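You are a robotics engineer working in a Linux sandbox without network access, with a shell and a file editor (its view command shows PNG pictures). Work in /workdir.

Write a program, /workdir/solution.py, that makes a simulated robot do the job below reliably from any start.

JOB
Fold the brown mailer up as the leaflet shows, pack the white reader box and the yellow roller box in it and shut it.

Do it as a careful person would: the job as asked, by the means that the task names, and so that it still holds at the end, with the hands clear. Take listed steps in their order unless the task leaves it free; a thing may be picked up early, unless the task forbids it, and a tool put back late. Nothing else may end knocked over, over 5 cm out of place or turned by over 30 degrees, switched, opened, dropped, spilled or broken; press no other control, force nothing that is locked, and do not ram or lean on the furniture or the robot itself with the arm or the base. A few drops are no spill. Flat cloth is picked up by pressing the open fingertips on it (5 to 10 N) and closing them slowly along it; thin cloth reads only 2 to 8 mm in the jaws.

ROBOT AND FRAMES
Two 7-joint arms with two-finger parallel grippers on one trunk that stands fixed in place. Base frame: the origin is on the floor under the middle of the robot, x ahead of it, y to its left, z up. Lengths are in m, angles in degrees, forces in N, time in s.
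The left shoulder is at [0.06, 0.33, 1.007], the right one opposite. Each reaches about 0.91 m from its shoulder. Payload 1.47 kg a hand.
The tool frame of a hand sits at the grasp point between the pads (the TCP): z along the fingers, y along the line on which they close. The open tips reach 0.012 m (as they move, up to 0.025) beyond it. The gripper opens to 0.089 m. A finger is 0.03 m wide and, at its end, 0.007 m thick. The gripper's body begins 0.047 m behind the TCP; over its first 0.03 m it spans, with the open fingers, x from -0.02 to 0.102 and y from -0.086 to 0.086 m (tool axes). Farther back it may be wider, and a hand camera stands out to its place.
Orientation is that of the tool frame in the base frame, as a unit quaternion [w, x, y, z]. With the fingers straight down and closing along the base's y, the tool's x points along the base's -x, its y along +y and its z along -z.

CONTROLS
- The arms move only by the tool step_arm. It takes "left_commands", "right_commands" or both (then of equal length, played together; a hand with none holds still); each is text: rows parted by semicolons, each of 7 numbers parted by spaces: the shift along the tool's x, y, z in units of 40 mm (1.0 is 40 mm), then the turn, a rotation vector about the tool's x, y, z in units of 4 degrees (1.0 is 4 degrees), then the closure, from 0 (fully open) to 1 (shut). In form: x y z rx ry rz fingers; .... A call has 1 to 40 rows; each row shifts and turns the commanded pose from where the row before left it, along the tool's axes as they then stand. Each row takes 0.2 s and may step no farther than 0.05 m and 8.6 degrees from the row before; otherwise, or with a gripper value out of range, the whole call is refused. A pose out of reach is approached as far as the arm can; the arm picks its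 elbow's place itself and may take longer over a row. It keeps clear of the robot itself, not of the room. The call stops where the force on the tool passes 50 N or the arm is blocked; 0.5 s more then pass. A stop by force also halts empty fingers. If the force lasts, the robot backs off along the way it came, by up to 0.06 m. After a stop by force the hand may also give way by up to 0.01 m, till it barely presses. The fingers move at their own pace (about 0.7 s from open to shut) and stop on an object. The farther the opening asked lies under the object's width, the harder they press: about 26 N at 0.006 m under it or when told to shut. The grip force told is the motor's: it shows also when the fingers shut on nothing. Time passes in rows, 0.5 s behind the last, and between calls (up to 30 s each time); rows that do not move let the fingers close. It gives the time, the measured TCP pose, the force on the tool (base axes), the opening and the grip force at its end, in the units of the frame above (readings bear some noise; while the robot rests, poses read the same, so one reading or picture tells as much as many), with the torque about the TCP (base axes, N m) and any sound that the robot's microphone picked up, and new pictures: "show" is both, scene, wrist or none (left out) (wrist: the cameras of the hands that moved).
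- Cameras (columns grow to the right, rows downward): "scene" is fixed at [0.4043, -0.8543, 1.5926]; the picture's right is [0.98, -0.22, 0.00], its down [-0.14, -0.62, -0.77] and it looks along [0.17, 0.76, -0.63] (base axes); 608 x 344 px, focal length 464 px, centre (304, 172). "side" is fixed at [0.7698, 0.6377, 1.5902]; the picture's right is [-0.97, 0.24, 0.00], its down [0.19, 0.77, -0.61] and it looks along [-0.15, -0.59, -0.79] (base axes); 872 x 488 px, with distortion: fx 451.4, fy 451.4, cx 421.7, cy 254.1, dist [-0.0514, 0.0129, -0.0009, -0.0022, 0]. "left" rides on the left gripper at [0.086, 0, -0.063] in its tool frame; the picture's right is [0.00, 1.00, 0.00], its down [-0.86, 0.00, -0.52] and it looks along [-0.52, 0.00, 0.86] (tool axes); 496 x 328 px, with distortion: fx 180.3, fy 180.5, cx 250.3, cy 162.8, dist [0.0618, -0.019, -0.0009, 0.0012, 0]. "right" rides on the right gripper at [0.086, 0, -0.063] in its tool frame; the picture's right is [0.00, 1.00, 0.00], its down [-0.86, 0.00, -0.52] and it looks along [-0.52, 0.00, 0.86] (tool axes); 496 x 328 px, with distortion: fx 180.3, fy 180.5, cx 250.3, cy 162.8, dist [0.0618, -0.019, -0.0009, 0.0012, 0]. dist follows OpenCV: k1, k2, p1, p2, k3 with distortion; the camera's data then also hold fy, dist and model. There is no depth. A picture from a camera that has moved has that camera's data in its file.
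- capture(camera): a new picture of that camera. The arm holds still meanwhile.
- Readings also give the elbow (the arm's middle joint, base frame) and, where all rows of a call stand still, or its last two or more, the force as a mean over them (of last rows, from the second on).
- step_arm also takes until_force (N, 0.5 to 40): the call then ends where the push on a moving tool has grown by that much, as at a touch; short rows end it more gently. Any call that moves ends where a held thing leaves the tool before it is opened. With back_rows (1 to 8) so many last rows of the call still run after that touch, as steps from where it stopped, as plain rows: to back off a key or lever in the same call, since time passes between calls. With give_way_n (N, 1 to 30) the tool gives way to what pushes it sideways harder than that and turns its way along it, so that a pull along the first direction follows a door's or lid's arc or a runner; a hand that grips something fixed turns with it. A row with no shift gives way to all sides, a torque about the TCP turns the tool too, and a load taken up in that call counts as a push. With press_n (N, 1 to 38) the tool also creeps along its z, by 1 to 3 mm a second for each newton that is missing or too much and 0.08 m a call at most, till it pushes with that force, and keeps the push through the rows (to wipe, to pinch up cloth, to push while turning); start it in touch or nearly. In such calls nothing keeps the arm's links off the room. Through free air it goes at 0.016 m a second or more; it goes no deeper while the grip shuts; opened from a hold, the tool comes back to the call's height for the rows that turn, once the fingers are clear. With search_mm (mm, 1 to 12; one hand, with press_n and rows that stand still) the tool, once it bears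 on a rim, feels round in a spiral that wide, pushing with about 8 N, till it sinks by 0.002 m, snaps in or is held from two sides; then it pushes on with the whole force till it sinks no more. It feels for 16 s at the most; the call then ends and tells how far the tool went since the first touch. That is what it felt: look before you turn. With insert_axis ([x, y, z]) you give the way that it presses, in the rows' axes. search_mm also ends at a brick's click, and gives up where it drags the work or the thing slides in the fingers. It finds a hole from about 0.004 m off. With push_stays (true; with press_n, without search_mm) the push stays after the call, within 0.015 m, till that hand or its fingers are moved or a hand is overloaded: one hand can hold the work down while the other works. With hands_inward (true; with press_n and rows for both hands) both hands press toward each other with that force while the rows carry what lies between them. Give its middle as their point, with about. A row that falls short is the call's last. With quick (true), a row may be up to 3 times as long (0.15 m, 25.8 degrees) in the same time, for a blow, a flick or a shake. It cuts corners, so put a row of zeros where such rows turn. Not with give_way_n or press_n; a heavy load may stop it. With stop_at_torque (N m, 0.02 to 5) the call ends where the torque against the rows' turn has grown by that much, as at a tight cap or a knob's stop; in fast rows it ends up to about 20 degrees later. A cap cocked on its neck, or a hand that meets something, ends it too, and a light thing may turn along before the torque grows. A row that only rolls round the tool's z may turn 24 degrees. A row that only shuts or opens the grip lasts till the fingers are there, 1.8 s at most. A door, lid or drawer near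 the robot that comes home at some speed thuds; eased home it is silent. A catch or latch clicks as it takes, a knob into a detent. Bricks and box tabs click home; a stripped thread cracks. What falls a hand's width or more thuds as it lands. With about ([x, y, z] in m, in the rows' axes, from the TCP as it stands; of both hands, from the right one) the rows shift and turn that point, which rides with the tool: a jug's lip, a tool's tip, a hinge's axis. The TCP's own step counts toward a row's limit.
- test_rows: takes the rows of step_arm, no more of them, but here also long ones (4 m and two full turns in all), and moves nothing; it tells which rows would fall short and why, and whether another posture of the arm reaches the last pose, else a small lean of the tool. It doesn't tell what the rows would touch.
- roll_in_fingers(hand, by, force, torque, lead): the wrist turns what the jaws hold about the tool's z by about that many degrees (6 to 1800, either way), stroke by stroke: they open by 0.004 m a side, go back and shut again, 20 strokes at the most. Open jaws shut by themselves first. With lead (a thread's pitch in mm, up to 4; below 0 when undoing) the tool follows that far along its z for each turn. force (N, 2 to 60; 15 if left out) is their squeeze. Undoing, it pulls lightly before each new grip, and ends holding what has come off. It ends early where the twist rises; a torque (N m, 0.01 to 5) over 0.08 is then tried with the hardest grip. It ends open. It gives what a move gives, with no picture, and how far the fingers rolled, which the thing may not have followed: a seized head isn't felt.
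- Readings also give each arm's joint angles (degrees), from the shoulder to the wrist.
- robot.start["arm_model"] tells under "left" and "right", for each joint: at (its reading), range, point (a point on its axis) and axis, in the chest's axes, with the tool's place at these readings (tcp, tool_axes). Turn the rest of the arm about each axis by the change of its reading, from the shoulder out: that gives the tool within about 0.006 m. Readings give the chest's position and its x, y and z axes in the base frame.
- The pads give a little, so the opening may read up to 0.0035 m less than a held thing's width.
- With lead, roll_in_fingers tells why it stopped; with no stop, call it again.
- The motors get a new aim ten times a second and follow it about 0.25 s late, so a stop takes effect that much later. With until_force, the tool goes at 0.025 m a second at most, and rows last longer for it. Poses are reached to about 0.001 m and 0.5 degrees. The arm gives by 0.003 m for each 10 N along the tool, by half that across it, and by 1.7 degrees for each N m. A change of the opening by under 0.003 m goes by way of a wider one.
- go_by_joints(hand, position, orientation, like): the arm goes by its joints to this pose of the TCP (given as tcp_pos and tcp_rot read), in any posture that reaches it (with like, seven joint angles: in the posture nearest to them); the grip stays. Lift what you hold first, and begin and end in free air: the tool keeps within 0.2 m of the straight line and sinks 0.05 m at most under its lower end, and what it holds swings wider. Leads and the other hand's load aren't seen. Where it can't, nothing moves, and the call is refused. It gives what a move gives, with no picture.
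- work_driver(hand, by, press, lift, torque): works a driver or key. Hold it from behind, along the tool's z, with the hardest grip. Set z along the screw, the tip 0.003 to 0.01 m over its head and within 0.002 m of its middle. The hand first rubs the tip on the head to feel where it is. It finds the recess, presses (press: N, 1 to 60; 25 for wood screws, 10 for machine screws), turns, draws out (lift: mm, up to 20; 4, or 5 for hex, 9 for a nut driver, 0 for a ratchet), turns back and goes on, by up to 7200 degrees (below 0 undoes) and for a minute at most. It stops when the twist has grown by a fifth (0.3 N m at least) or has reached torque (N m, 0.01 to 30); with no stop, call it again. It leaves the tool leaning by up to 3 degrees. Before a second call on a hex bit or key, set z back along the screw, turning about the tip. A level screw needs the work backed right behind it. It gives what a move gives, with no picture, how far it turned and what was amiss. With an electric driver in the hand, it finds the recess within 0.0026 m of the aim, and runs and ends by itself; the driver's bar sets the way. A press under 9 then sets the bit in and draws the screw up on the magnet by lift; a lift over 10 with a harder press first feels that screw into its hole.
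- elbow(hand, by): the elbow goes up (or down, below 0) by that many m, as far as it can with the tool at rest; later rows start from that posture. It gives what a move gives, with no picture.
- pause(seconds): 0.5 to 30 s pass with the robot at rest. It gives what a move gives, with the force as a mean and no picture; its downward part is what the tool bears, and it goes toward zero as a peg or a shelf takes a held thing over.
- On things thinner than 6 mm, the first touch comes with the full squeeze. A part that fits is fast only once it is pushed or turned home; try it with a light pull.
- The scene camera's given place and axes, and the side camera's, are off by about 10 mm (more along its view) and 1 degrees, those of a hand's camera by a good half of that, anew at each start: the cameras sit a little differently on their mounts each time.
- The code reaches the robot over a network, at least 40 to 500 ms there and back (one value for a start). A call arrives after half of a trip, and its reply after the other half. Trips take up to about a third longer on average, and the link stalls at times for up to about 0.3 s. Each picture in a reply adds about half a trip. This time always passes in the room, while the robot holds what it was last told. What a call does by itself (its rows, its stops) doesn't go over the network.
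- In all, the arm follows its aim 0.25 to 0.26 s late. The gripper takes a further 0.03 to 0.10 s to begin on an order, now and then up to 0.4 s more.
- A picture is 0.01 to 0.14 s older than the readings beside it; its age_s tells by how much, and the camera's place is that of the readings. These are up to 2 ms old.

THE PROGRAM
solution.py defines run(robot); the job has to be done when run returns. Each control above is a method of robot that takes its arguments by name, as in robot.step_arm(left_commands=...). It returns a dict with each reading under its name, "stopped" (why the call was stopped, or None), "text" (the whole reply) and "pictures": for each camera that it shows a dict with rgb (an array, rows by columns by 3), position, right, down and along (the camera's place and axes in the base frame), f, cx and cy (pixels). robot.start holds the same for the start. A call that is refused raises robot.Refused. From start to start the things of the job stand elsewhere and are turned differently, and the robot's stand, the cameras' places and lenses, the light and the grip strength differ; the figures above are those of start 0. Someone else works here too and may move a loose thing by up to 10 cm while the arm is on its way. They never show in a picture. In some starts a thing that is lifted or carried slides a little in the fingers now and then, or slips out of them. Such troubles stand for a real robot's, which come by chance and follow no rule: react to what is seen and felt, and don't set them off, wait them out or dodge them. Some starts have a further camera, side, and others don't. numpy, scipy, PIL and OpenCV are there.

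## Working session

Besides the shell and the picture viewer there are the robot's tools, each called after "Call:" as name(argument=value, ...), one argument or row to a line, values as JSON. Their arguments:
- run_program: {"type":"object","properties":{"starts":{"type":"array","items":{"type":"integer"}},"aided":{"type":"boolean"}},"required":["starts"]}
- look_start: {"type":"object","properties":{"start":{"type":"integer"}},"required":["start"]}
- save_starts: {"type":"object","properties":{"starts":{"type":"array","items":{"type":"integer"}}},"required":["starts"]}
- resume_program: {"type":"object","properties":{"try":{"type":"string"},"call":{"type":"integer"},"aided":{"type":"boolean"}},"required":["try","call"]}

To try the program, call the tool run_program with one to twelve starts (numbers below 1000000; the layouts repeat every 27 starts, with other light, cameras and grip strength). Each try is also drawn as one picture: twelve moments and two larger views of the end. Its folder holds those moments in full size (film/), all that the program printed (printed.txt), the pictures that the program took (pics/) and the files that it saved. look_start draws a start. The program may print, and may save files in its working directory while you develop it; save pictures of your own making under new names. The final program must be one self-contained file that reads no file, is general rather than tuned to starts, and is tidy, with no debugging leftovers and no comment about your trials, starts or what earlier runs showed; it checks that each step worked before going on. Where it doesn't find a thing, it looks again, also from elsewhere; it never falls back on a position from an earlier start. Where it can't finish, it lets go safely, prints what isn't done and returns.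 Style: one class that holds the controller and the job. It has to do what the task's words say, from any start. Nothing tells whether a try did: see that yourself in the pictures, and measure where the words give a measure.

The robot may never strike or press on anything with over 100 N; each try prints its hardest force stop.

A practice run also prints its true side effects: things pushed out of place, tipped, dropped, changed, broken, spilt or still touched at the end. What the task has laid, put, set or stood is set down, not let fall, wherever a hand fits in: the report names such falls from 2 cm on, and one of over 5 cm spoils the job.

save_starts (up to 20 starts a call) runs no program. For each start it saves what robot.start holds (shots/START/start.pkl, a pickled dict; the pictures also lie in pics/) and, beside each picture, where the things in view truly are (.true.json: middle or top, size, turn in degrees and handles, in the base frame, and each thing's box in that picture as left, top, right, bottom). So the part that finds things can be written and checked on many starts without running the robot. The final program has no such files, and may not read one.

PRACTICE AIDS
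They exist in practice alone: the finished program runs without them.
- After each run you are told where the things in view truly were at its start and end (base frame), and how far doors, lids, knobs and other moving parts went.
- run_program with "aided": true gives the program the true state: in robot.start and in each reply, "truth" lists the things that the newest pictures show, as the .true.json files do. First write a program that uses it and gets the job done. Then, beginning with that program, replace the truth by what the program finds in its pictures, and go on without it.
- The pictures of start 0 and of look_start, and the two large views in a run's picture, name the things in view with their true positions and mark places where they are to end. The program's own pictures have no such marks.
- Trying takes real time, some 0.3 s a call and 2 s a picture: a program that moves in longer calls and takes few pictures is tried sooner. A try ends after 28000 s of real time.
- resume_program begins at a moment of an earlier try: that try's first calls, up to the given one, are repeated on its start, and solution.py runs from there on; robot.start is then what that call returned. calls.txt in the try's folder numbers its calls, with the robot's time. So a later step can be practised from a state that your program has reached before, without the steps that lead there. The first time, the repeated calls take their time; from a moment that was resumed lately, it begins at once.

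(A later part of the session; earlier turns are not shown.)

```bash
cd /workdir; cat src/20_vision.py; cat dev_tail.py; cat lg.py; ls runs | tail -20
```

```text
    # ---------------------------------------------------------------- pictures

    def view(self, camera, picture):
        """A picture with its camera's data, sorted by colour into card, bench and the rest."""
        red, green, blue = cv2.split(cv2.GaussianBlur(picture['rgb'].astype(np.float32), (0, 0), 0.6))
        light = red + green + blue + 15
        warmth, greenness = (red - blue) / light, (green - (red + blue) / 2) / light
        card = (warmth > 0.06) & (warmth < 0.32) & (np.abs(greenness) < 0.045)
        hue = (blue - green) / np.maximum(green - red, 1)
        bench = (green - red > 0.06 * light) & (np.abs(hue - 0.2) < 0.7) & (light > 100)
        bench &= np.abs(hue - np.median(np.r_[hue[bench], 0.2])) < 0.12 + 0.03 * light / np.maximum(green - red, 1)
        window = np.ones((5, 5), np.uint8)
        return dict(
            camera=camera, rgb=picture['rgb'], card=card, bench=bench, dark=light < 130,
            white=(np.abs(warmth) < 0.06) & (np.abs(greenness) < 0.03) & (light > 220),
            yellow=(warmth > 0.12) & (greenness > 0.045),
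            level=red - blue - (cv2.dilate(red - blue, window) + cv2.erode(red - blue, window)) / 2,
            position=np.array(picture['position']) * 1000,
            axes=np.column_stack([picture['right'], picture['down'], picture['along']]),
            focal=np.array([picture['f'], picture.get('fy', picture['f'])]),
            centre=np.array([picture['cx'], picture['cy']]), dist=picture.get('dist', np.zeros(5)))

    def shots(self, *sides):
        """New views from the cameras of these hands."""
        return [self.view(HAND[side], self.robot.capture(camera=HAND[side])['pictures'][HAND[side]])
                for side in sides]

    def project(self, view, points, mount=None):
        """Pixels of points of the robot's frame, allowing for how the camera really sits on its mount."""
        mount = self.mount[view['camera']] if mount is None else mount
        local = ((points - view['position']) @ view['axes'] - mount[:3])
        local = local @ Rotation.from_rotvec(mount[3:], degrees=True).as_matrix()
        flat = local[..., :2] / np.maximum(local[..., 2:], np.linalg.norm(local[..., :2], axis=-1)[..., None] / 1.9)
        x, y = flat[..., 0], flat[..., 1]
        k1, k2, p1, p2, k3 = view['dist']
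        square = x * x + y * y
        radial = 1 + square * (k1 + square * (k2 + square * k3))
        bent = np.stack([x * radial + 2 * p1 * x * y + p2 * (square + 2 * x * x),
                         y * radial + 2 * p2 * x * y + p1 * (square + 2 * y * y)], -1)
        return bent * view['focal'] + view['centre']

    @staticmethod
    def sample(image, pixels, outside=0.0):
        pixels = np.asarray(pixels, np.float32)
        table = pixels.reshape(len(pixels), -1, 2)
        values = cv2.remap(image.astype(np.float32), table[..., 0], table[..., 1], cv2.INTER_LINEAR,
                           borderMode=cv2.BORDER_CONSTANT, borderValue=outside)
        return values.reshape(pixels.shape[:-1])

    # ---------------------------------------------------------------- the card model

    def state(self):
        return dict(self.angle, x=self.origin[0], y=self.origin[1], yaw=self.yaw)

    def adopt(self, state):
        self.angle = {name: float(state[name]) for name in PANELS}
        self.set_frame((state['x'], state['y']), state['yaw'])

    @staticmethod
    def placed(state):
        """For each panel, the turn and the shift that take it from the flat blank into the robot's frame."""
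        frames = {}
        for name, (parent, crease, (out_u, out_v), _) in PANELS.items():
            turn, shift = frames[parent] if parent else (yawed(state['yaw']), np.array([state['x'], state['y'], BENCH]))
            fold, pivot = rotation((out_v, -out_u, 0), state[name]), np.array([*crease, CARD / 2])
            frames[name] = turn @ fold, shift + turn @ (pivot - fold @ pivot)
        return frames

    def rims(self, state):
        """Points along the rims of all panels, the rims' directions, and the panels' normals."""
        frames = self.placed(state)
        parts = [(RIMS[name][0] @ turn.T + shift, RIMS[name][1] @ turn.T,
                  np.broadcast_to(turn[:, 2], RIMS[name][0].shape)) for name, (turn, shift) in frames.items()]
        return [np.vstack(part) for part in zip(*parts)]

    def silhouette(self, view, state, swell=1):
        points, _, normals = self.rims(state)
        mask = np.zeros(view['card'].shape, np.uint8)
        ends = np.cumsum([len(RIMS[name][0]) for name in PANELS])[:-1]
        for face in (-CARD / 2, CARD / 2):
            for outline in np.split(self.project(view, points + face * normals), ends):
                cv2.fillPoly(mask, [np.int32(np.round(outline * 8))], 1, shift=3)
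        return cv2.dilate(mask, np.ones((swell, swell), np.uint8))

    def overlap(self, views, state):
        """How much card, less how much bench, the model covers."""
        total = 0
        for view in views:
            mask = self.silhouette(view, state) > 0
            total += 1.2 * view['card'][mask].sum() - 0.8 * view['bench'][mask].sum() - 0.2 * mask.sum()
        return total

    def match_outline(self, view, state, reach):
        """Pair points of the model's outline with the nearest border of the card in a view.

        Gives the points' numbers, faces, outward directions, partners and weights, and how many showed at all."""
        points, tangents, normals = self.rims(state)
        pixels = self.project(view, points)
        along = self.project(view, points + tangents) - pixels
        scale = np.linalg.norm(along, axis=1) + 1e-9
        outward = np.c_[along[:, 1], -along[:, 0]] / scale[:, None]
        lift = ((self.project(view, points + normals * CARD / 2) - pixels) * outward).sum(1)
        steps = np.abs(lift)[:, None, None] + np.array([1.6, 3.2])[:, None]
        mask = self.silhouette(view, state)
        ahead, behind = (self.sample(mask, pixels[:, None] + way * steps * outward[:, None], 0.5).mean(1)
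                         for way in (1, -1))
        index = np.flatnonzero((np.minimum(ahead, behind) < 0.05) & (np.maximum(ahead, behind) > 0.95))
        if not len(index):
            return None
        way = np.sign(behind - ahead)[index]
        outward, face = outward[index] * way[:, None], np.sign(lift[index] * way) * CARD / 2
        pixels = pixels[index] + outward * np.abs(lift[index])[:, None]

        limit = np.maximum(reach * view['focal'][0] / np.linalg.norm(points[index] - view['position'], axis=1), 2)
        span = np.ceil(min(limit.max(), 25)) + 2
        offsets = np.arange(-span, span + 0.1, 0.5)
        probes = pixels[:, None] + offsets[:, None] * outward[:, None]
        level, card, bench, dark = (self.sample(view[name], probes, outside) for name, outside in
                                    (('level', 0), ('card', 0), ('bench', 0), ('dark', 1)))
        before, after = level[:, 4:-5], level[:, 5:-4]
        border = (before > 0) & (after <= 0) & (card[:, :-9] > 0.5) & (card[:, 9:] < 0.5)
        weight = border * np.where(bench[:, 9:] > 0.5, 1.0, np.where(dark[:, 9:] > 0.3, 0.0, 0.25))
        place = offsets[4:-5] + 0.5 * before / np.where(border, before - after, 1)
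        merit = weight * np.maximum(1 - 0.8 * np.abs(place) / limit[:, None], 0) * (np.abs(place) < limit[:, None])
        best = np.arange(len(index)), merit.argmax(1)
        hit = merit[best] > 0
        middle = len(offsets) // 2
        showing = ((card + bench)[:, [middle - 5, middle + 5]] > 0.5).all(1) | hit
        partners = pixels + place[best][:, None] * outward
        weight = weight[best] * np.minimum(4 * scale[index], 2) / 2
        return index[hit], face[hit], outward[hit], partners[hit], weight[hit], showing.sum()

    def fit(self, views, state, spread, calibrate=False, reaches=(12, 8, 5, 3, 2, 2)):
        """Refine the values named in spread, which says how far off each may be, till the outlines agree.

        Gives the new state and the share of the visible outline that agrees with it."""
        state, prior, names = dict(state), state, list(spread)
        cameras = sorted({view['camera'] for view in views}) if calibrate else []
        sigma = np.r_[list(spread.values()), [6, 6, 6, 0.7, 0.7, 0.7] * len(cameras)]
        for reach in reaches:
            offset = np.concatenate([[state[name] - prior[name] for name in names]]
                                    + [self.mount[camera] for camera in cameras])
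            normal, gradient = np.diag(sigma ** -2.0), -offset / sigma ** 2
            models = [self.rims(state)] + [self.rims(dict(state, **{name: state[name] + 0.1})) for name in names]
            agreeing, showing = 0, 1
            for view in views:
                pairs = self.match_outline(view, state, reach)
                if pairs is None or not len(pairs[0]):
                    continue
                index, face, outward, partners, weight, shown = pairs
                points = [model[0][index] + face[:, None] * model[2][index] for model in models]
                pixels = self.project(view, points[0])
                moved = [self.project(view, other) for other in points[1:]]
                for camera in cameras:
                    moved += [self.project(view, points[0], self.mount[camera] + step)
                              if camera == view['camera'] else pixels for step in 0.1 * np.eye(6)]
                jacobian = ((np.array(moved) - pixels) * outward).sum(2).T / 0.1
                error = ((partners - pixels) * outward).sum(1)
                pixel = np.linalg.norm(points[0] - view['position'], axis=1) / view['focal'][0]
                noise = np.hypot(0.5, 0.5 / pixel)
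                weight = weight / (1 + (error / (noise * reach / 2)) ** 2) / noise ** 2 / 6
                normal = normal + jacobian.T @ (jacobian * weight[:, None])
                gradient = gradient + jacobian.T @ (weight * error)
                agreeing, showing = agreeing + (np.abs(error) < 2.5 * noise).sum(), showing + shown
            change = np.linalg.solve(normal, gradient)
            for name, step in zip(names, change):
                state[name] += step
            for camera, step in zip(cameras, change[len(names):].reshape(-1, 6)):
                self.mount[camera] = self.mount[camera] + step
        return state, agreeing / showing

    def find_blank(self, views):
        """Place and yaw at which the flat blank's shape best matches the card seen on the bench."""
        grid = self.bench_grid(6, CARD)
        evidence = sum(self.sample(view['card'] * 1.0 - view['bench'], self.project(view, grid)) for view in views)
        evidence = np.pad(np.clip(evidence, -1, 1), 50).astype(np.float32)
        best = (0, None)
        for yaw in range(-180, 180, 4):
            shape = np.zeros((101, 101), np.uint8)
            for panel in PANELS.values():
                corners = np.array(panel[3]) @ yawed(yaw)[:2, :2].T / 6 + 50
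                cv2.fillPoly(shape, [np.int32(np.round(corners[:, ::-1]))], 1)
            template = 2.0 * shape - cv2.dilate(shape, np.ones((7, 7), np.uint8))
            score = cv2.matchTemplate(evidence, template.astype(np.float32), cv2.TM_CCORR) / shape.sum()
            cell = np.unravel_index(score.argmax(), score.shape)
            if score[cell] > best[0]:
                best = score[cell], dict({name: 0.0 for name in PANELS}, x=grid[cell][0], y=grid[cell][1], yaw=yaw)
        return best[1] if best[0] > 0.75 else None

    @staticmethod
    def bench_grid(cell, height=0.0):
        x, y = np.meshgrid(np.arange(*AREA[0], cell), np.arange(*AREA[1], cell), indexing='ij')
        return np.stack([x, y, np.full(x.shape, BENCH + height)], -1)


# ---- development harness
import pickle, json, os, sys, time
np.set_printoptions(suppress=True, precision=1, linewidth=200)
class Quit(BaseException): pass
class Spy:
    def __init__(s, r): s.r = r; s.Refused = r.Refused; s.start = r.start; s.T = {}; s.new = {}
    def __getattr__(s, n):
        def f(**k):
            rep = getattr(s.r, n)(**k); t = rep.get('truth')
            if t is not None:
                for x in (t['things'] if isinstance(t, dict) else t): s.T[x['name']] = s.new[x['name']] = x
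            return rep
        return f
LOG = open('log.txt', 'w'); RAW = open('raw.txt', 'w')
def log(*a): print(*a, file=LOG, flush=True)
def short(n): return ''.join(w[0] for w in n.split()) if ' ' in n else n
class Dev(MailerJob):
    q = 0
    def where(s):
        f = sys._getframe(2)
        while f.f_code.co_name in ('move', 'push', 'press', 'settle', 'park', 'ready', 'check', 'carry', 'note', 'swing', 'strokes'): f = f.f_back
        return '%s:%d' % (f.f_code.co_name, f.f_lineno)
    def true(s): return {n[13:]: x['now'] for n, x in s.robot.new.items() if 'now' in x and n.startswith('brown mailer')}
    def note(s, r):
        super().note(r); w = s.where()
        ex = [l[:170] for l in r['text'].split('\n') if 'reach' in l or l.startswith('heard') or 'stopped' in l]
        log('%6.1f' % r['clock'], w, *[f'{HAND[h][0].upper()} {s.tip(h)} {s.opening(h):.0f} F{s.force(h)}' for h in HAND],
            'G%.0f,%.0f' % (r['right_grip_force'], r['left_grip_force']), ' '.join('%s%.0f' % (short(n), a) for n, a in s.true().items() if abs(a) > .5), *['\n   !! ' + e for e in ex])
        s.robot.new.clear(); print(r['clock'], w, r['text'], file=RAW, flush=True)
    def fit(s, *a, **k):
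        r = super().fit(*a, **k); s.q = max(s.q, r[1]); return r
    def look(s, *f):
        w = s.where(); s.robot.new.clear(); before = s.state()
        moved = False; s.q = 0
        try: moved = super().look(*f); return moved
        except RuntimeError:
            if not (CHEAT and s.robot.new): raise
            return False
        finally:
            m = s.robot.new.get('brown mailer'); T = s.true()
            e = 'no truth (%.1f %.1f %.1f)' % (*s.origin[:2], s.yaw) if m is None else 'err %s %.1f at %.0f %.0f %.1f tilt %s' % ((s.axes.T @ (s.origin - np.array(m['centre']) * 1000))[:2], wrap(s.yaw - m['yaw']), *s.origin[:2], s.yaw, m['tilt'])
            log('  LOOK', w, 'q%.2f' % s.q, e, ' '.join('%s%s%.0f/%s' % ('*' * (n in f), short(n), a, '%.0f' % T[n] if n in T else '') for n, a in s.angle.items() if n in f or (abs(a - T[n]) > 2 if n in T else False)))
            pickle.dump((before, s.state(), T, m, f, s.mount, s.reading['clock']), open('look_%05.1f.pkl' % s.reading['clock'], 'wb'))
            if CHEAT:
                if m is not None and m['tilt'] < 2 and (np.abs(s.origin[:2] - np.array(m['centre'][:2]) * 1000).max() > 3 or abs(wrap(s.yaw - m['yaw'])) > 1.6):
                    s.set_frame(np.array(m['centre'][:2]) * 1000, m['yaw']); log('   CHEAT pose')
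                if m is not None and abs(s.angle['base'] - m['tilt']) > 4: s.angle['base'] = m['tilt']
                for n in T:
                    if abs(s.angle[n] - T[n]) > 6: s.angle[n] = T[n]
    def find_box(s, n, v):
        b = super().find_box(n, v); t = s.robot.T.get(n, {}); log('  BOX', n, b, t.get('centre'), t.get('yaw')); return b
    def choose_grasp(s, b):
        r = super().choose_grasp(b); log('  GRASP', r); return r
    def plan_route(s, b, e):
        r = super().plan_route(b, e); log('  ROUTE', e, r[0], r[-1], len(r)); pickle.dump((b, e, r, s.state(), s.mount), open('route.pkl', 'wb')); return r
    def attempt(s, what, *a):
        i = [x[0] for x in s.stages()].index(what)
        if i < s.first: return True
        if i > LAST: raise Quit
        log('== STAGE', i, what, s.reading['clock'])
        pickle.dump({k: v for k, v in s.__dict__.items() if k not in ('robot', 'reading')} | dict(first=i), open('stage%d.pkl' % i, 'wb'))
        return super().attempt(what, *a)
    def let_go(s):
        log('== TROUBLE', repr(sys.exc_info()[1])); s.troubles += 1
        if s.troubles > TROUBLES: raise Quit
        super().let_go()
def run(robot):
    spy = Spy(robot)
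    if RESUME:
        j = Dev.__new__(Dev); j.__dict__.update(pickle.load(open(RESUME, 'rb'))); j.robot = spy; j.reading = robot.start
    else:
        j = Dev(spy); j.first = 0
    j.troubles = 0
    try: j.run()
    except Quit: print('quit at', j.reading['clock'])
"""lg.py RUN_DIR t0 t1 [all|look] : compact view of log.txt"""
import sys,re
d,t0,t1=sys.argv[1],float(sys.argv[2]),float(sys.argv[3]); mode=sys.argv[4] if len(sys.argv)>4 else ''
t=0; prev={}; pa={}
for l in open('runs/'+d+'/log.txt'):
    m=re.match(r'\s*([\d.]+) (\S+) R \[(.*?)\] (\d+) F\[(.*?)\] L \[(.*?)\] (\d+) F\[(.*?)\] ?(.*)',l)
    if m:
        t=float(m[1]); out=[]
        for h,(p,o,F) in (('R',m.group(3,4,5)),('L',m.group(6,7,8))):
            p=[float(x) for x in p.split()]; F=[float(x) for x in F.split()]; v=p+[float(o)]+[f/2.5 for f in F]
            if h not in prev or max(abs(a-b) for a,b in zip(v,prev[h]))>1.2:
                out.append('%s(%.0f %.0f %.0f)o%s'%(h,*p,o)+(' F%.0f,%.0f,%.0f'%tuple(F) if max(map(abs,F))>1.9 else '')); prev[h]=v
        g=re.match(r'G(-?\d+),(-?\d+)',m[9])
        if g and max(abs(int(g[1])-pa.get('G1',0)),abs(int(g[2])-pa.get('G2',0)))>2: out.append(g[0]); pa['G1'],pa['G2']=int(g[1]),int(g[2])
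        for k,a in re.findall(r'([a-z]+)(-?\d+)',m[9]):
            if abs(int(a)-pa.get(k,0))>1: out.append(k+a); pa[k]=int(a)
        if t0<=t<=t1 and mode!='look' and (mode=='all' or not m[2].startswith(('survey','release')) and re.search(r' F|[a-z]{2}-?\d',' '.join(out))): print('%.0f'%t,m[2].split(':')[0][:9]+':'+m[2].split(':')[1],*out)
    elif t0<=t<=t1 and not (mode=='nolook' and 'LOOK' in l): print(re.sub(r'\s+',' ',l.replace('np.float32','').replace('array',''))[:190])
044_start25
044_start5
045_start13
045_start20
046_start13
047_start13
047_start2
047_start25
048_start0
048_start1
048_start3
048_start6
048_start7
048_start8
049_start7
050_start0
050_start20
050_start26
050_start7
050_start9
```

```bash
cd /workdir; for r in 050_start7 050_start20 050_start9; do echo "#### $r"; grep -n "STAGE [89]\|TROUBLE" runs/$r/log.txt | head -8; done; cat src/30_search.py | sed -n '/def guesses/,$p' | head -90
```

```text
#### 050_start7
19:== TROUBLE RuntimeError('the blank did not follow the fingers')
157:== STAGE 8 stand the walls upright 322.1
171:== TROUBLE RuntimeError('the back wall stands at only 75 degrees')
182:== TROUBLE RuntimeError('the arm was stopped: stopped in row 10 (left hand): the force on the tool passed its limit at 55 N (the readings are from after the stop); the commanded pose is now the measured one')
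191:== TROUBLE RuntimeError('the left hand missed the front wall')
#### 050_start20
134:== STAGE 8 stand the walls upright 259.7
148:== TROUBLE RuntimeError('the back wall stands at only 66 degrees')
159:== TROUBLE RuntimeError('the arm was stopped: stopped in row 10 (left hand): the force on the tool passed its limit at 55 N (the readings are from after the stop); the commanded pose is now the measured one')
168:== TROUBLE RuntimeError('the left hand missed the front wall')
#### 050_start9
135:== STAGE 8 stand the walls upright 266.9
155:== STAGE 9 roll in the right wall 302.5
168:== TROUBLE RuntimeError('the right wall is not rolled in')
178:== TROUBLE RuntimeError('the mailer does not look as it should')
184:== TROUBLE RuntimeError('the mailer does not look as it should')
    def guesses(self, views, expected, folded):
        """States from which a fit may begin, the likeliest first."""
        for search in (False, True):
            state = self.climb(views, expected) if search else expected
            for name in folded:
                state = max((dict(state, **{name: angle}) for angle in np.arange(0, 121, 6)),
                            key=lambda trial: self.overlap(views, trial) - 4 * abs(trial[name] - expected[name]))
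            yield state
            for name in folded:
                for step in (-7, 7):
                    yield dict(state, **{name: state[name] + step})
            if folded and not search:
                yield expected

    def look(self, *folded):
        """Find the mailer again from where the hands are, and measure the named panels. Tells whether it has moved."""
        views, expected = self.shots(RIGHT, LEFT), self.state()
        spread = {name: 8 if name in folded else 0.1 if name == 'base' else 2 for name in PANELS}
        spread.update(x=8, y=8, yaw=3)
        best, state = 0.45, None
        for guess in self.guesses(views, expected, folded):
            fitted, quality = self.fit(views, guess, spread)
            merit = quality - min(0.004 * sum(abs(fitted[name] - expected[name]) for name in folded), 0.1)
            if merit > best + 0.02:
                best, state = merit, fitted
            if best > 0.82:
                break
        if state is None:
            raise RuntimeError('the mailer does not look as it should')
        self.adopt(state)
        shift = np.hypot(state['x'] - expected['x'], state['y'] - expected['y'])
        return shift > 5 or abs(state['yaw'] - expected['yaw']) > 2.5

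    def check(self, **least):
        """Measure panels, named with underscores, and make sure that each is folded at least so far."""
        least = {name.replace('_', ' '): angle for name, angle in least.items()}
        self.look(*least)
        for name, angle in least.items():
            if self.angle[name] < angle:
                raise RuntimeError('the %s stands at only %.0f degrees' % (name, self.angle[name]))

    def survey(self):
        """Look at the bench from four sides. Finds the flat blank, and by it how the cameras sit on their mounts."""
        for middle, rise in (((450, 0), 0), ((480, 0), 50), ((450, 120), 30), ((450, -120), 30)):
            self.set_frame(middle, -90)
            views = []
            for u, v, z, camera in ((170, 20, 300, -90), (170, 120, 300, -180), (130, 60, 250, 90), (110, 60, 190, 0)):
                stations = {side: self.at((u, v, z + rise), downward(camera), side=side) for side in HAND}
                if views:
                    self.move({side: [station] for side, station in stations.items()})
                else:
                    for side, station in stations.items():
                        self.swing(side, station)
                views += self.shots(RIGHT, LEFT)
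            self.mount = {hand: np.zeros(6) for hand in HAND.values()}
            state = self.find_blank(views)
            if state:
                state, quality = self.fit(views, state, dict(x=30, y=30, yaw=10), True, (20, 14, 10, 6, 4, 3, 2, 2))
                if quality > 0.88:
                    self.adopt(state)
                    return views
        raise RuntimeError('no flat blank is in sight')

    def bare(self, view):
        """Pixels that show the bench or the mailer."""
        return view['bench'] | view['card'] & (self.silhouette(view, self.state(), 5) > 0)

    def clear_ground(self, views, grid):
        """Where some view shows bench or mailer, so that nothing stands there."""
        return np.max([self.sample(self.bare(view), self.project(view, grid)) for view in views], 0)

    def find_box(self, name, views):
        """Middle, yaw and size, as it lies, of one of the things to pack, or None."""
        colour, share, (length, width, height) = (GOODS[name][key] for key in ('colour', 'share', 'size'))
        best, box = GOODS[name]['match'], None
        for size, handicap in (((length, width, height), 0), ((length, height, width), 0.1)):
            grid = self.bench_grid(2, size[2] / 2)
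            clear = self.clear_ground(views, grid)
            own, pale, lit, dark = np.sum([[self.sample(mask, self.project(view, grid)) for mask in (
                view[colour], view[colour] | view['white'], ~view['dark'], view['dark'])] for view in views], 0)
            own, pale = np.array([own / share, pale / 0.7]) / np.maximum(lit + 0.5 * dark, 0.5)
            for yaw in range(0, 180, 5):
                core, near, far = (self.rectangle(np.array(size[:2]) + margin, yaw) for margin in (0, 4, 20))
                core, ring = core / core.sum(), (far - near) / (far - near).sum()
                likeness = np.minimum(cv2.filter2D(own, -1, core), cv2.filter2D(pale, -1, core))
                score = cv2.filter2D(clear, -1, ring - core) + np.minimum(likeness, 1)
                cell = np.unravel_index(score.argmax(), score.shape)
                if score[cell] - handicap > best:
                    best, box = score[cell] - handicap, dict(middle=grid[cell], yaw=yaw, size=size)
        return box and self.fit_box(views, colour, box)
```

```bash
cd /workdir; python lg.py 050_start7 322 352 all; echo; python lg.py 050_start20 259 290 all; echo; python lg.py 050_start9 266 335 all
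```

```text
322 raise_sid:1082 R(250 -12 150)o0 riw1 rfe74 rwt1 row42
 LOOK raise_side:1086 q0.95 err [-1.4 0.2] -0.6 at 495 -21 -90.6 tilt 0 rfe77/74 *row43/42 lfe78/74 lbe78/75 
== STAGE 8 stand the walls upright 322.1 
324 square_wa:1111 R(200 -29 211)o0 rbe77
326 square_wa:1111
329 square_wa:1113 R(102 7 111)o36 L(-49 -56 20)o3 G0,25 fw90 lfe86 low35 rfe86 row36
331 square_wa:1115 L(-49 -56 19)o3 F-4,0,10
 LOOK square_walls:1117 q0.89 err [-0.3 0.4] -0.1 at 495 -21 -91.1 tilt 0 *bw63/61 lbe78/75 low41/35 
334 pinch_ear:1102 R(94 8 30)o3 F3,0,1 G25,25 rbe92 rfe92
336 square_wa:1119 R(86 6 22)o5 F1,-1,32 rfe101 rbe101 fw92 bw69
337 release:864 R(87 4 19)o5 F1,-1,26 L(-51 -58 17)o31 G26,0 lfe88 bw73
340 release:868 L(-49 -53 103)o31
341 release:870 L(-202 -34 209)o31 rbe99
346 square_wa:1122 L(-200 -33 210)o31 rfe99
349 square_wa:1123 R(88 4 17)o4 F2,-1,25 L(-101 -0 111)o36 bw75
 LOOK square_walls:1124 q0.90 err [-0. 0.5] -0.2 at 495 -21 -91.2 tilt 0 *bw75/75 rfe92/99 rbe92/99 lbe83/75 
== TROUBLE RuntimeError('the back wall stands at only 75 degrees') 
351 release:868 L(-100 -15 196)o36

260 raise_sid:1082 R(250 -10 148)o0 riw1 bw60 rfe77 rwt1
 LOOK raise_side:1086 q0.95 err [0.5 1.4] 0.5 at 412 19 -86.5 tilt 0 *row43/ lfe78/74 lbe119/75 
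== STAGE 8 stand the walls upright 259.7 
262 square_wa:1111 R(198 -43 209)o0 row42 rbe75
263 square_wa:1111 R(198 -41 210)o0
266 square_wa:1113 R(102 4 111)o36 L(-50 -55 19)o3 G0,25 fw91 lfe86 low34 rfe86 row37
268 square_wa:1115 L(-50 -55 18)o3 F-1,-0,9
 LOOK square_walls:1117 q0.80 err [-0.6 1.6] 0.5 at 415 19 -86.5 tilt 0 *bw65/60 lbe119/75 low41/34 
272 pinch_ear:1102 R(93 5 30)o3 F3,-2,0 L(-50 -57 18)o3 F1,-0,10 G25,25 rbe93 rfe93
273 square_wa:1119 R(83 4 25)o5 F0,-3,37 L(-50 -57 19)o3 F1,6,7 rfe104 rbe104 lfe88 bw65
275 release:864 L(-52 -59 18)o31 G26,0
276 release:868 L(-50 -54 104)o31
278 release:870 L(-202 -17 211)o31
284 square_wa:1122 L(-201 -18 209)o31
285 square_wa:1123 R(82 4 24)o5 F0,-1,36 L(-101 0 111)o36
 LOOK square_walls:1124 q0.89 err [-0.9 0.9] -0.4 at 415 19 -86.4 tilt 0 *bw66/66 rfe92/105 rbe92/105 lbe82/75 
== TROUBLE RuntimeError('the back wall stands at only 66 degrees') 
288 release:868 L(-100 -14 195)o36
290 release:870 L(-202 -18 210)o36

267 raise_sid:1082 R(250 -11 148)o0 riw1 rfe74 rwt1 row42
 LOOK raise_side:1086 q0.83 err [-1.4 1. ] -0.3 at 410 -54 -88.3 tilt 1 rfe76/74 *row43/42 lfe78/76 lbe78/76 
== STAGE 8 stand the walls upright 266.9 
269 square_wa:1111 R(202 -36 209)o0 rbe74
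271 square_wa:1111 R(199 -36 211)o0
273 square_wa:1113 R(102 6 110)o36 L(-49 -57 19)o3 G0,25 fw90 lfe85 low36 rfe85 row36
274 square_wa:1115 L(-49 -57 18)o3 F0,-0,9
 LOOK square_walls:1117 q0.84 err [0.3 1.2] 0.0 at 410 -54 -88.0 tilt 0 *bw64/61 lbe78/76 low41/36 
278 pinch_ear:1102 R(93 5 28)o3 F2,-2,1 G25,25 rbe92 rfe92
280 square_wa:1119 R(91 1 13)o4 F6,-4,23 rfe94 rbe94 fw92 lfe88 bw79
281 release:864 R(91 0 11)o4 F5,-3,21 L(-53 -58 15)o31 G26,0
283 release:868 L(-50 -53 102)o31 bw81
284 release:870 L(-200 -23 209)o31
290 square_wa:1122 L(-201 -24 210)o31
292 square_wa:1123 R(91 0 10)o4 F5,-2,17 L(-104 1 112)o36
 LOOK square_walls:1124 q0.80 err [-0.4 0.6] 0.0 at 411 -53 -88.0 tilt 0 fw90/92 *bw83/82 lbe83/76 
296 pinch_ear:1102 R(93 0 10)o4 F4,-2,16 L(-95 1 18)o3 F-4,-1,2 G25,26 lbe89 low30
298 leave_ear:1093 R(101 -1 109)o22 L(-92 2 18)o3 G0,25 lfe90 rfe88 rbe75
299 square_wa:1127 L(-91 2 16)o3 F-9,-6,24 lbe91
301 square_wa:1128 L(-91 1 13)o3 F-4,-2,23 bw87
302 square_wa:1129 R(197 -36 208)o22 L(-91 0 10)o3 F-2,-2,25 bw90
 LOOK square_walls:1131 q0.66 err [-0.3 0.1] -0.3 at 410 -55 -88.3 tilt 0 fw90/92 *bw89/90 rfe85/88 
== STAGE 9 roll in the right wall 302.5 
306 roll_side:1153 R(199 -36 211)o22 L(-93 1 8)o3 F-3,-4,26 bw92
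308 roll_side:1154 R(250 -30 131)o0 G20,26
 LOOK roll_side:1155 q0.92 err [-0.7 0.6] 0.1 at 411 -55 -87.9 tilt 0 *row2/ 
310 roll_side:1157 R(250 -29 28)o0
312 roll_side:1158 R(237 -31 9)o0
 !! stopped in row 1 (right hand): the force on the tool changed by as much as was asked; the commanded pose now lies on the row's line, as far along as the tool got 
317 roll_side:1159 R(108 -29 109)o0
320 roll_side:1161 R(78 -29 89)o0
322 roll_side:1161 R(89 -29 64)o64 G0,25
324 roll_side:1161 R(82 -30 12)o38
326 roll_side:1161 R(96 -30 19)o9
327 latch:1176 R(96 -30 20)o3 G25,26 rfe90
== TROUBLE RuntimeError('the right wall is not rolled in') 
328 release:864 R(96 -31 20)o31 G0,25
330 release:868 R(95 -30 102)o31
332 release:870 R(202 -40 208)o31
334 release:864 R(201 -38 208)o31 L(-95 0 4)o32 F2,1,9 G0,0 lfe78 low8 lbe76 fw73 bw68 rfe74
```

```bash
cd /workdir; for r in 048_start1 048_start3 048_start6 048_start8 047_start2 048_start7; do echo "#### $r"; t=$(grep "STAGE 8" runs/$r/log.txt | awk '{print $NF}'); python lg.py $r $(python -c "print($t+7, $t+42)") | grep -v "LOOK square_walls.*q.*at.*fw\|release\|^3.. roll" | cut -c1-130 | head -16; done
```

```text
#### 048_start1
345 square_wa:1097 R(100 5 111)o27 L(-50 -55 20)o3 fw90 lfe85 low37 rfe85 row39
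346 square_wa:1099 L(-50 -55 18)o3 F-1,1,9
 LOOK square_walls:1101 q0.87 err [-0.4 0.3] 0.4 at 426 -48 -88.6 tilt 0 rfe78/86 lfe78/85 low41/37 
350 square_wa:1102 R(94 3 32)o3 F8,-7,8 rbe88 rfe91 bw66
353 square_wa:1106 R(93 4 31)o4 F7,-8,37 rbe90 lfe87
356 square_wa:1109 L(-50 -55 18)o3 F1,4,8
359 square_wa:1111 R(98 -2 31)o3 F-3,3,-1 L(-50 -57 18)o3 F1,-1,13 rfe88 rbe88
360 square_wa:1112 R(98 -4 32)o3 F-2,3,-4 L(-49 -57 18)o3 F-1,-1,9
361 square_wa:1112 R(98 -3 33)o3 F-2,2,-4
 LOOK hold_ears:1125 q0.79 err [-3.8 1.4] 0.2 at 423 -48 -87.8 tilt 1 rwt3/1 riw4/1 lfe78/86 low39/37 
378 hold_ears:1126 R(99 -2 36)o3 L(-92 2 9)o10 F-0,-1,2 lbe86 low26
#### 048_start3
292 square_wa:1097 R(99 7 111)o27 L(-50 -56 19)o3 fw91 lfe86 low37 rfe86 row38
294 square_wa:1099 L(-50 -56 19)o3 F1,-1,10
 LOOK square_walls:1101 q0.90 err [-0.6 -0. ] 0.1 at 458 14 -91.9 tilt 0 rfe78/86 lfe78/86 low42/37 
297 square_wa:1102 R(92 8 32)o3 F2,2,3 rbe93 rfe93
301 square_wa:1106 R(92 3 5)o4 F6,-9,39 L(-50 -56 19)o4 F1,2,10 row33 lbe88 bw92
302 square_wa:1111 R(96 -1 6)o3 F-5,4,-0 L(-50 -57 19)o4 F0,-2,8 rfe90 rbe90 row25
303 square_wa:1112 R(97 -3 6)o3 F-3,3,-1 lbe86
305 square_wa:1112 R(98 -4 8)o3 F-2,4,-0
318 hold_ears:1124 L(-98 0 112)o27 lfe84
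 LOOK hold_ears:1125 q0.85 err [-1.2 1.6] -0.0 at 454 12 -92.0 tilt 1 lfe78/84 lbe77/86 
321 hold_ears:1126 R(97 0 10)o4 L(-90 1 10)o10 row27 lbe89 lfe89
324 hold_ears:1128 L(-90 2 5)o10 F-1,-0,18 lfe93 lbe93 low22
326 hold_ears:1129 L(-90 2 5)o4 F-1,-1,20 low25
#### 048_start6
300 square_wa:1099 L(-49 -56 20)o3 F1,1,8
 LOOK square_walls:1101 q0.84 err [1.3 0.5] 0.1 at 433 42 -86.9 tilt 0 rfe78/86 row39/36 rwt-1/1 riw-1/1 lfe76/86 low40/36 
302 square_wa:1102 R(93 6 31)o3 L(-50 -57 20)o3 F-0,1,12 rbe91 rfe91
306 square_wa:1106 R(92 4 6)o3 F5,-9,37 L(-49 -56 19)o3 F-0,4,7 row30 low22 lbe78 bw88
307 square_wa:1111 R(95 -0 6)o3 F-4,4,1 L(-49 -58 19)o3 F-0,0,10 row24 low27
308 square_wa:1112 R(96 -2 6)o3 F-4,3,0 rfe89
308 square_wa:1112 rbe89 low29
309 square_wa:1112 R(98 -3 8)o3 F-3,3,0
319 hold_ears:1123 row29 bw86 lfe84
 LOOK hold_ears:1125 q0.80 err [-1.3 1.3] 0.6 at 426 38 -86.4 tilt 0 lfe76/84 lbe73/78 lwt-1/1 
325 hold_ears:1126 R(96 2 9)o3 L(-91 1 8)o9 lbe90 lfe90 low31
326 hold_ears:1128 L(-91 1 5)o8 F-1,3,19 low16
328 hold_ears:1129 L(-91 1 6)o4 F-3,1,20 lfe93 lbe93 low25
330 leave_ear:1087 R(107 -5 105)o22 rfe84 rbe78
 LOOK square_walls:1119 q0.92 err [ 1.3 -0.3] 0.4 at 424 35 -87.6 tilt 0 *bw88/87 rfe80/84 
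== STAGE 9 roll in the right wall 332.6 
#### 048_start8
281 square_wa:1097 R(99 7 111)o27 L(-49 -57 19)o3 fw90 lfe86 low38 rfe86 row37
283 square_wa:1099 L(-49 -57 19)o3 F2,-1,9
 LOOK square_walls:1101 q0.88 err [0.1 0.1] -0.0 at 386 -7 -88.0 tilt 0 rfe78/86 lfe78/86 low42/38 
286 square_wa:1102 R(92 8 32)o3 F3,-1,3 rbe93 rfe93
289 square_wa:1106 R(92 4 6)o3 F5,-7,30 L(-50 -56 18)o3 F1,4,11 row34 fw92 lfe88 low35 lbe83 bw89
290 square_wa:1111 R(95 1 6)o3 F-4,3,2 L(-50 -57 18)o3 F1,-0,11 rfe90 rbe90 row26
291 square_wa:1112 R(97 -1 7)o3 F-5,3,-0 row24 lfe86
292 square_wa:1112 R(98 -1 8)o3 F-3,3,0 L(-48 -57 19)o3 F1,-3,8
293 square_wa:1112 L(-48 -58 19)o3 F0,-3,12
304 hold_ears:1124 L(-98 1 110)o27 lbe81 fw90
 LOOK hold_ears:1125 q0.77 err [-1.1 1.9] 0.3 at 382 -9 -87.7 tilt 1 lfe78/86 lbe75/81 liw-1/1 
307 hold_ears:1126 R(97 1 10)o3 L(-90 1 8)o9 F1,-1,2 row28 lbe90 lfe90 low32
309 hold_ears:1128 L(-90 2 6)o9 F-1,2,20 low15
311 hold_ears:1129 L(-90 1 6)o4 F-0,0,21 lfe93 lbe93 low25
313 leave_ear:1087 R(104 -5 105)o22 rfe86 rbe81
 LOOK square_walls:1119 q0.97 err [-0.2 0.8] 0.2 at 380 -12 -88.8 tilt 0 *bw90/88 rfe80/86 
#### 047_start2
246 square_wa:1085 L(-49 -56 18)o3 F1,3,6 lfe86 rfe86
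 LOOK square_walls:1087 q0.88 err [-0.9 0.1] 0.1 at 503 -14 -92.9 tilt 0 rfe78/86 lfe77/86 low40/34 
248 square_wa:1088 R(94 4 33)o3 F5,-10,10 L(-48 -56 18)o3 F0,1,10 rbe91 rfe92 bw64
252 square_wa:1092 R(94 5 6)o3 F4,-4,33 row32 fw92 lfe88 low32 lbe81 bw88
253 square_wa:1097 R(96 2 6)o3 F-3,5,5 rfe90 row27 lfe86
254 square_wa:1098 R(97 0 7)o3 F-3,5,1
254 square_wa:1098 R(98 -0 7)o3 F-2,2,-0 L(-48 -57 17)o3 F-0,-1,10
 LOOK hold_ears:1111 q0.91 err [-1.4 0.5] -0.0 at 498 -17 -93.0 tilt 0 bw89/87 
269 hold_ears:1112 R(96 3 8)o3 L(-91 0 8)o9 lbe89 lfe89
271 hold_ears:1114 L(-91 2 6)o9 F-2,0,20 low20
272 hold_ears:1115 L(-91 1 6)o4 F-2,-1,22 lfe93 lbe93 low27
275 leave_ear:1073 R(103 -4 103)o22 rfe85 rbe79
== STAGE 9 roll in the right wall 276.6 
279 roll_side:1137 R(201 -16 210)o22 L(-92 2 5)o4 F-1,-1,22
#### 048_start7
271 square_wa:1099 L(-48 -56 20)o3 F2,1,8
 LOOK square_walls:1101 q0.91 err [-0.3 -0.2] -0.2 at 487 -22 -90.2 tilt 0 bw63/61 rfe77/85 lfe78/85 low41/34 
274 square_wa:1102 R(93 3 32)o3 F4,-8,9 L(-48 -56 20)o3 F-1,-2,12 rbe91 rfe91 bw66
278 square_wa:1106 R(93 6 13)o3 F3,-2,29 L(-48 -55 19)o3 F1,4,11 lfe88 bw81
280 square_wa:1109 R(93 6 5)o3 F5,-6,38 row31 lbe83 bw89
281 square_wa:1111 R(95 -0 6)o3 F-2,5,2 L(-48 -57 19)o3 F-1,-1,10 row28 lfe86
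282 square_wa:1112 R(97 -3 7)o3 F-4,3,-1
 LOOK hold_ears:1125 q0.86 err [-1.3 1. ] 0.6 at 483 -24 -90.4 tilt 1 lfe78/85 
298 hold_ears:1126 R(96 0 10)o3 L(-91 0 9)o10 lbe90 lfe90
300 hold_ears:1128 L(-90 2 5)o4 F-0,-0,20 lfe95 lbe95 low29
```

```bash
cd /workdir; ls runs/050_start9 runs/050_start9/film | head -60 | tr '\n' ' '; ls runs/050_start9/pics | tail -30 | tr '\n' ' '; grep -n "row" runs/050_start9/log.txt | sed -n '/ 2[6-9][0-9]\.\| 3[0-9][0-9]\./p' | cut -c1-60,130-260 | tail -22
```

```text
runs/050_start9: calls.txt film film.png log.txt look_035.5.pkl look_045.8.pkl look_057.1.pkl look_062.9.pkl look_074.9.pkl look_086.7.pkl look_093.9.pkl look_111.0.pkl look_122.3.pkl look_148.7.pkl look_150.9.pkl look_156.7.pkl look_174.1.pkl look_184.6.pkl look_190.5.pkl look_210.9.pkl look_221.2.pkl look_233.8.pkl look_249.6.pkl look_255.1.pkl look_266.9.pkl look_274.4.pkl look_291.9.pkl look_302.5.pkl look_307.7.pkl look_343.2.pkl look_347.8.pkl pics printed.txt raw.txt route.pkl solution.py stage0.pkl stage1.pkl stage2.pkl stage3.pkl stage4.pkl stage5.pkl stage6.pkl stage7.pkl stage8.pkl stage9.pkl  runs/050_start9/film: 00_0s.png 01_33s.png 02_57s.png 03_75s.png 04_93s.png 05_116s.png 06_146s.png 07_173s.png 08_206s.png 09_244s.png 10_306s.png 174_left.json 174_left.png 181_right.json 181_right.png 182_left.json 182_left.png 188_right.json 188_right.png 189_left.json 189_left.png 198_right.json 198_right.png 199_left.json 199_left.png 205_right.json 205_right.png 206_left.json 206_left.png 210_right.json 210_right.png 211_left.json 211_left.png 230_right.json 230_right.png 231_left.json 231_left.png 236_right.json 236_right.png 237_left.json 237_left.png 133: 266.9 raise_side:1082 R [250.5 -10.7 148. ] 0 F[ 0.6  040 lwt1 lbe76 riw1 liw1 bw60 rfe74 rwt1 row42
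136: 268.9 square_walls:1111 R [201.5 -35.7 209.1] 0 F[ 0.1 6 low40 lwt1 lbe76 riw1 liw1 bw60 rfe74 rwt1 row42 rbe74
137: 270.7 square_walls:1111 R [199.2 -35.9 210.6] 0 F[ 0.5 6 low40 lwt1 lbe76 liw1 bw60 rfe74 riw1 row42 rbe74
138: 272.9 square_walls:1113 R [101.5   6.3 110.1] 36 F[ 1. ow36 riw1 rbe74 rwt1 rfe85 lwt1 row36 lbe76 bw61
139: 274.4 square_walls:1115 R [101.3   6.4 110. ] 36 F[ 0.26 low36 rbe74 riw1 rwt1 rfe86 lwt1 row36 lbe76 bw61
141: 278.2 pinch_ears:1102 R [93.1  5.4 28.1] 3 F[ 2.  -2.3 36 rbe92 riw1 rwt1 rfe92 lwt1 row36 lbe76 bw61
142: 279.8 square_walls:1119 R [91.   0.8 12.8] 4 F[ 5.5 -3.rbe94 fw92 lfe88 rwt1 riw1 low36 lbe76 bw79 lwt1
143: 281.3 release:864 R [91.2  0.3 11.2] 4 F[ 5.2 -3.  20.9lfe88 fw92 rwt1 riw1 low36 lbe76 bw80 lwt1
144: 282.7 release:868 R [91.2  0.3 10.9] 4 F[ 4.7 -2.8 19.5rwt1 riw1 fw92 lfe88 bw81 lbe76 low36
145: 284.5 release:870 R [91.2  0.5 10.5] 4 F[ 4.2 -3.2 19.594 rwt1 riw1 fw92 bw81 llw1 liw1
146: 289.9 square_walls:1122 R [91.2  0.5 10.2] 4 F[ 3.7 -3.rbe94 rwt1 riw1 fw92 bw82 llw1 liw1
147: 291.9 square_walls:1123 R [91.2  0.5 10.1] 4 F[ 5.1 -1.36 rbe93 rwt1 llw1 riw1 fw92 liw1 lwt1 lbe76 lfe88 bw82
149: 295.8 pinch_ears:1102 R [93.   0.2  9.7] 4 F[ 3.6 -2.1 e93 rwt1 llw1 riw1 fw92 liw1 lwt1 lbe89 lfe89 bw82 low30
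174: 336.9 release:870 R [201.  -38.5 208.1] 31 F[0.  0.9 0.1 rfe74 lfe76 rwt1 lbe76 rbe74 low22 row12
175: 337.9 square_walls:1111 R [198.3 -36.7 209.7] 31 F[ 0.3lw1 riw1 lwt1 rfe74 lfe76 rwt1 lbe76 rbe74 low22 row12
176: 343.2 hold_front_wall:886 R [198.1 -36.8 209.7] 31 F[0.w1 lwt1 riw1 rfe74 lfe76 rwt1 lbe76 rbe74 low22 row12
179: 345.5 release:870 R [199.  -37.3 209.9] 31 F[-0.5 -0.1 t1 riw1 rfe74 lfe76 rwt1 lbe76 rbe74 low22 row12
180: 346.2 release:870 R [198.9 -37.4 209.9] 31 F[-0.1 -0.2 t1 riw1 rfe74 lfe76 rwt1 lbe76 rbe74 low22 row12
181: 347.0 square_walls:1111 R [198.9 -37.4 209.9] 31 F[-0. lw1 lwt1 riw1 rfe74 lfe76 rwt1 lbe76 rbe74 low22 row12
182: 347.8 hold_front_wall:886 R [198.9 -37.3 209.9] 31 F[-0 llw1 lwt1 riw1 rfe74 lfe76 rwt1 lbe76 rbe74 low22 row12
185: 349.4 release:870 R [198.9 -37.3 209.9] 31 F[ 0.   0.1 t1 riw1 rfe74 lfe76 rwt1 lbe76 rbe74 low22 row12
186: 350.1 release:870 R [198.9 -37.3 209.9] 31 F[ 0.7 -0.5 t1 riw1 rfe74 lfe76 rwt1 lbe76 rbe74 low22 row12
```

```bash
cd /workdir; grep -o "^ *[0-9.]* [a-z_]*:[0-9]*\|bw[0-9]*" runs/050_start9/log.txt | tr '\n' ' ' | sed 's/  */ /g' | grep -o "[0-9.]* [a-z_]*:[0-9]* bw[0-9]*" | awk '{if ($3!=p) print; p=$3}' | tr '\n' ';'
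```

```text
101.5 start_back_crease:972 bw55;102.9 start_back_crease:972 bw26;106.5 release:870 bw25;108.5 start_back_crease:974 bw19;113.4 fold_back_wall:992 bw18;129.7 fold_back_wall:999 bw20;134.0 fold_back_wall:999 bw140;138.0 fold_back_wall:999 bw68;146.0 release:864 bw67;148.7 release:870 bw68;154.9 hold_front_wall:889 bw66;170.0 fold_ear:1030 bw65;172.7 fold_ear:1030 bw64;188.7 hold_front_wall:889 bw63;210.9 fold_ears:1045 bw62;225.5 raise_side:1078 bw61;255.1 raise_side:1075 bw60;272.9 square_walls:1113 bw61;279.8 square_walls:1119 bw79;281.3 release:864 bw80;282.7 release:868 bw81;289.9 square_walls:1122 bw82;300.9 square_walls:1128 bw87;302.5 square_walls:1129 bw90;306.1 roll_side:1153 bw92;333.7 release:864 bw68;
```

```bash
cd /workdir; sed -n '141,147p;149,153p' runs/050_start9/log.txt | sed 's/  */ /g' | cut -c1-230; python - <<'E'
from PIL import Image
a=[Image.open('/workdir/runs/050_start9/pics/%s.png'%n) for n in ('198_right','199_left','205_right','206_left')]
m=Image.new('RGB',(992,656))
for i,x in enumerate(a): m.paste(x,((i%2)*496,(i//2)*328))
m.save('/workdir/v/a.png')
E
```

```text
 278.2 pinch_ears:1102 R [93.1 5.4 28.1] 3 F[ 2. -2.3 1. ] L [-50.2 -56.8 17.8] 3 F[-0.2 -0.3 9.1] G25,25 fw91 lfe86 low36 rbe92 riw1 rwt1 rfe92 lwt1 row36 lbe76 bw61
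 279.8 square_walls:1119 R [91. 0.8 12.8] 4 F[ 5.5 -3.8 23.1] L [-50.3 -56.5 17.8] 3 F[ 1.5 2.4 11.2] G26,25 rfe94 row36 rbe94 fw92 lfe88 rwt1 riw1 low36 lbe76 bw79 lwt1
 281.3 release:864 R [91.2 0.3 11.2] 4 F[ 5.2 -3. 20.9] L [-52.6 -58.4 15.4] 31 F[ 0.7 0.3 -0.1] G26,0 rfe94 row36 rbe94 lfe88 fw92 rwt1 riw1 low36 lbe76 bw80 lwt1
 282.7 release:868 R [91.2 0.3 10.9] 4 F[ 4.7 -2.8 19.5] L [-49.5 -53.3 102. ] 31 F[ 0.2 -0.2 -0.1] G25,0 rfe94 row36 rbe94 rwt1 riw1 fw92 lfe88 bw81 lbe76 low36
 284.5 release:870 R [91.2 0.5 10.5] 4 F[ 4.2 -3.2 19.5] L [-200.3 -22.6 209.1] 31 F[ 0.4 -0.1 0.4] G25,0 rfe94 row36 rbe94 rwt1 riw1 fw92 bw81 llw1 liw1
 289.9 square_walls:1122 R [91.2 0.5 10.2] 4 F[ 3.7 -3. 18.4] L [-200.7 -23.5 210.5] 31 F[0.1 0.7 0.3] G25,0 rfe93 row36 rbe94 rwt1 riw1 fw92 bw82 llw1 liw1
 291.9 square_walls:1123 R [91.2 0.5 10.1] 4 F[ 5.1 -1.5 17. ] L [-104.3 0.6 112.4] 36 F[-0.4 0.6 0.3] G26,0 rfe93 row36 rbe93 rwt1 llw1 riw1 fw92 liw1 lwt1 lbe76 lfe88 bw82
 295.8 pinch_ears:1102 R [93. 0.2 9.7] 4 F[ 3.6 -2.1 16.5] L [-94.9 1.3 17.9] 3 F[-3.5 -1.2 2.2] G25,26 rfe93 row36 rbe93 rwt1 llw1 riw1 fw92 liw1 lwt1 lbe89 lfe89 bw82 low30
 298.0 leave_ears:1093 R [101.3 -0.7 109.4] 22 F[0.3 0.1 0.9] L [-92. 1.8 18.2] 3 F[ 0.5 -0. 0.8] G0,25 lfe90 lbe90 low30 lwt1 liw1 llw1 riw1 rfe88 rwt1 rbe75 fw92
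 299.2 square_walls:1127 R [101.2 -0.7 109.4] 22 F[ 1.2 0.3 -0.1] L [-91.3 1.7 15.7] 3 F[-8.7 -6.3 24.3] G0,25 lfe91 lbe91 low30 lwt1 liw1 llw1 rfe88 rbe76 fw92 rwt1 riw1
 300.9 square_walls:1128 R [101.3 -0.6 109.3] 22 F[ 1.1 -0.6 0.1] L [-91.4 1. 12.9] 3 F[-4.3 -1.9 22.9] G0,26 lfe91 lbe91 low30 lwt1 liw1 llw1 rfe88 fw92 rbe76 bw87
 302.5 square_walls:1129 R [197. -35.9 207.7] 22 F[0.2 0.4 0.6] L [-91.3 0.5 10.2] 3 F[-2.2 -2.5 25.2] G0,25 lfe91 lbe91 low30 lwt1 liw1 llw1 fw92 bw90 rfe88
```

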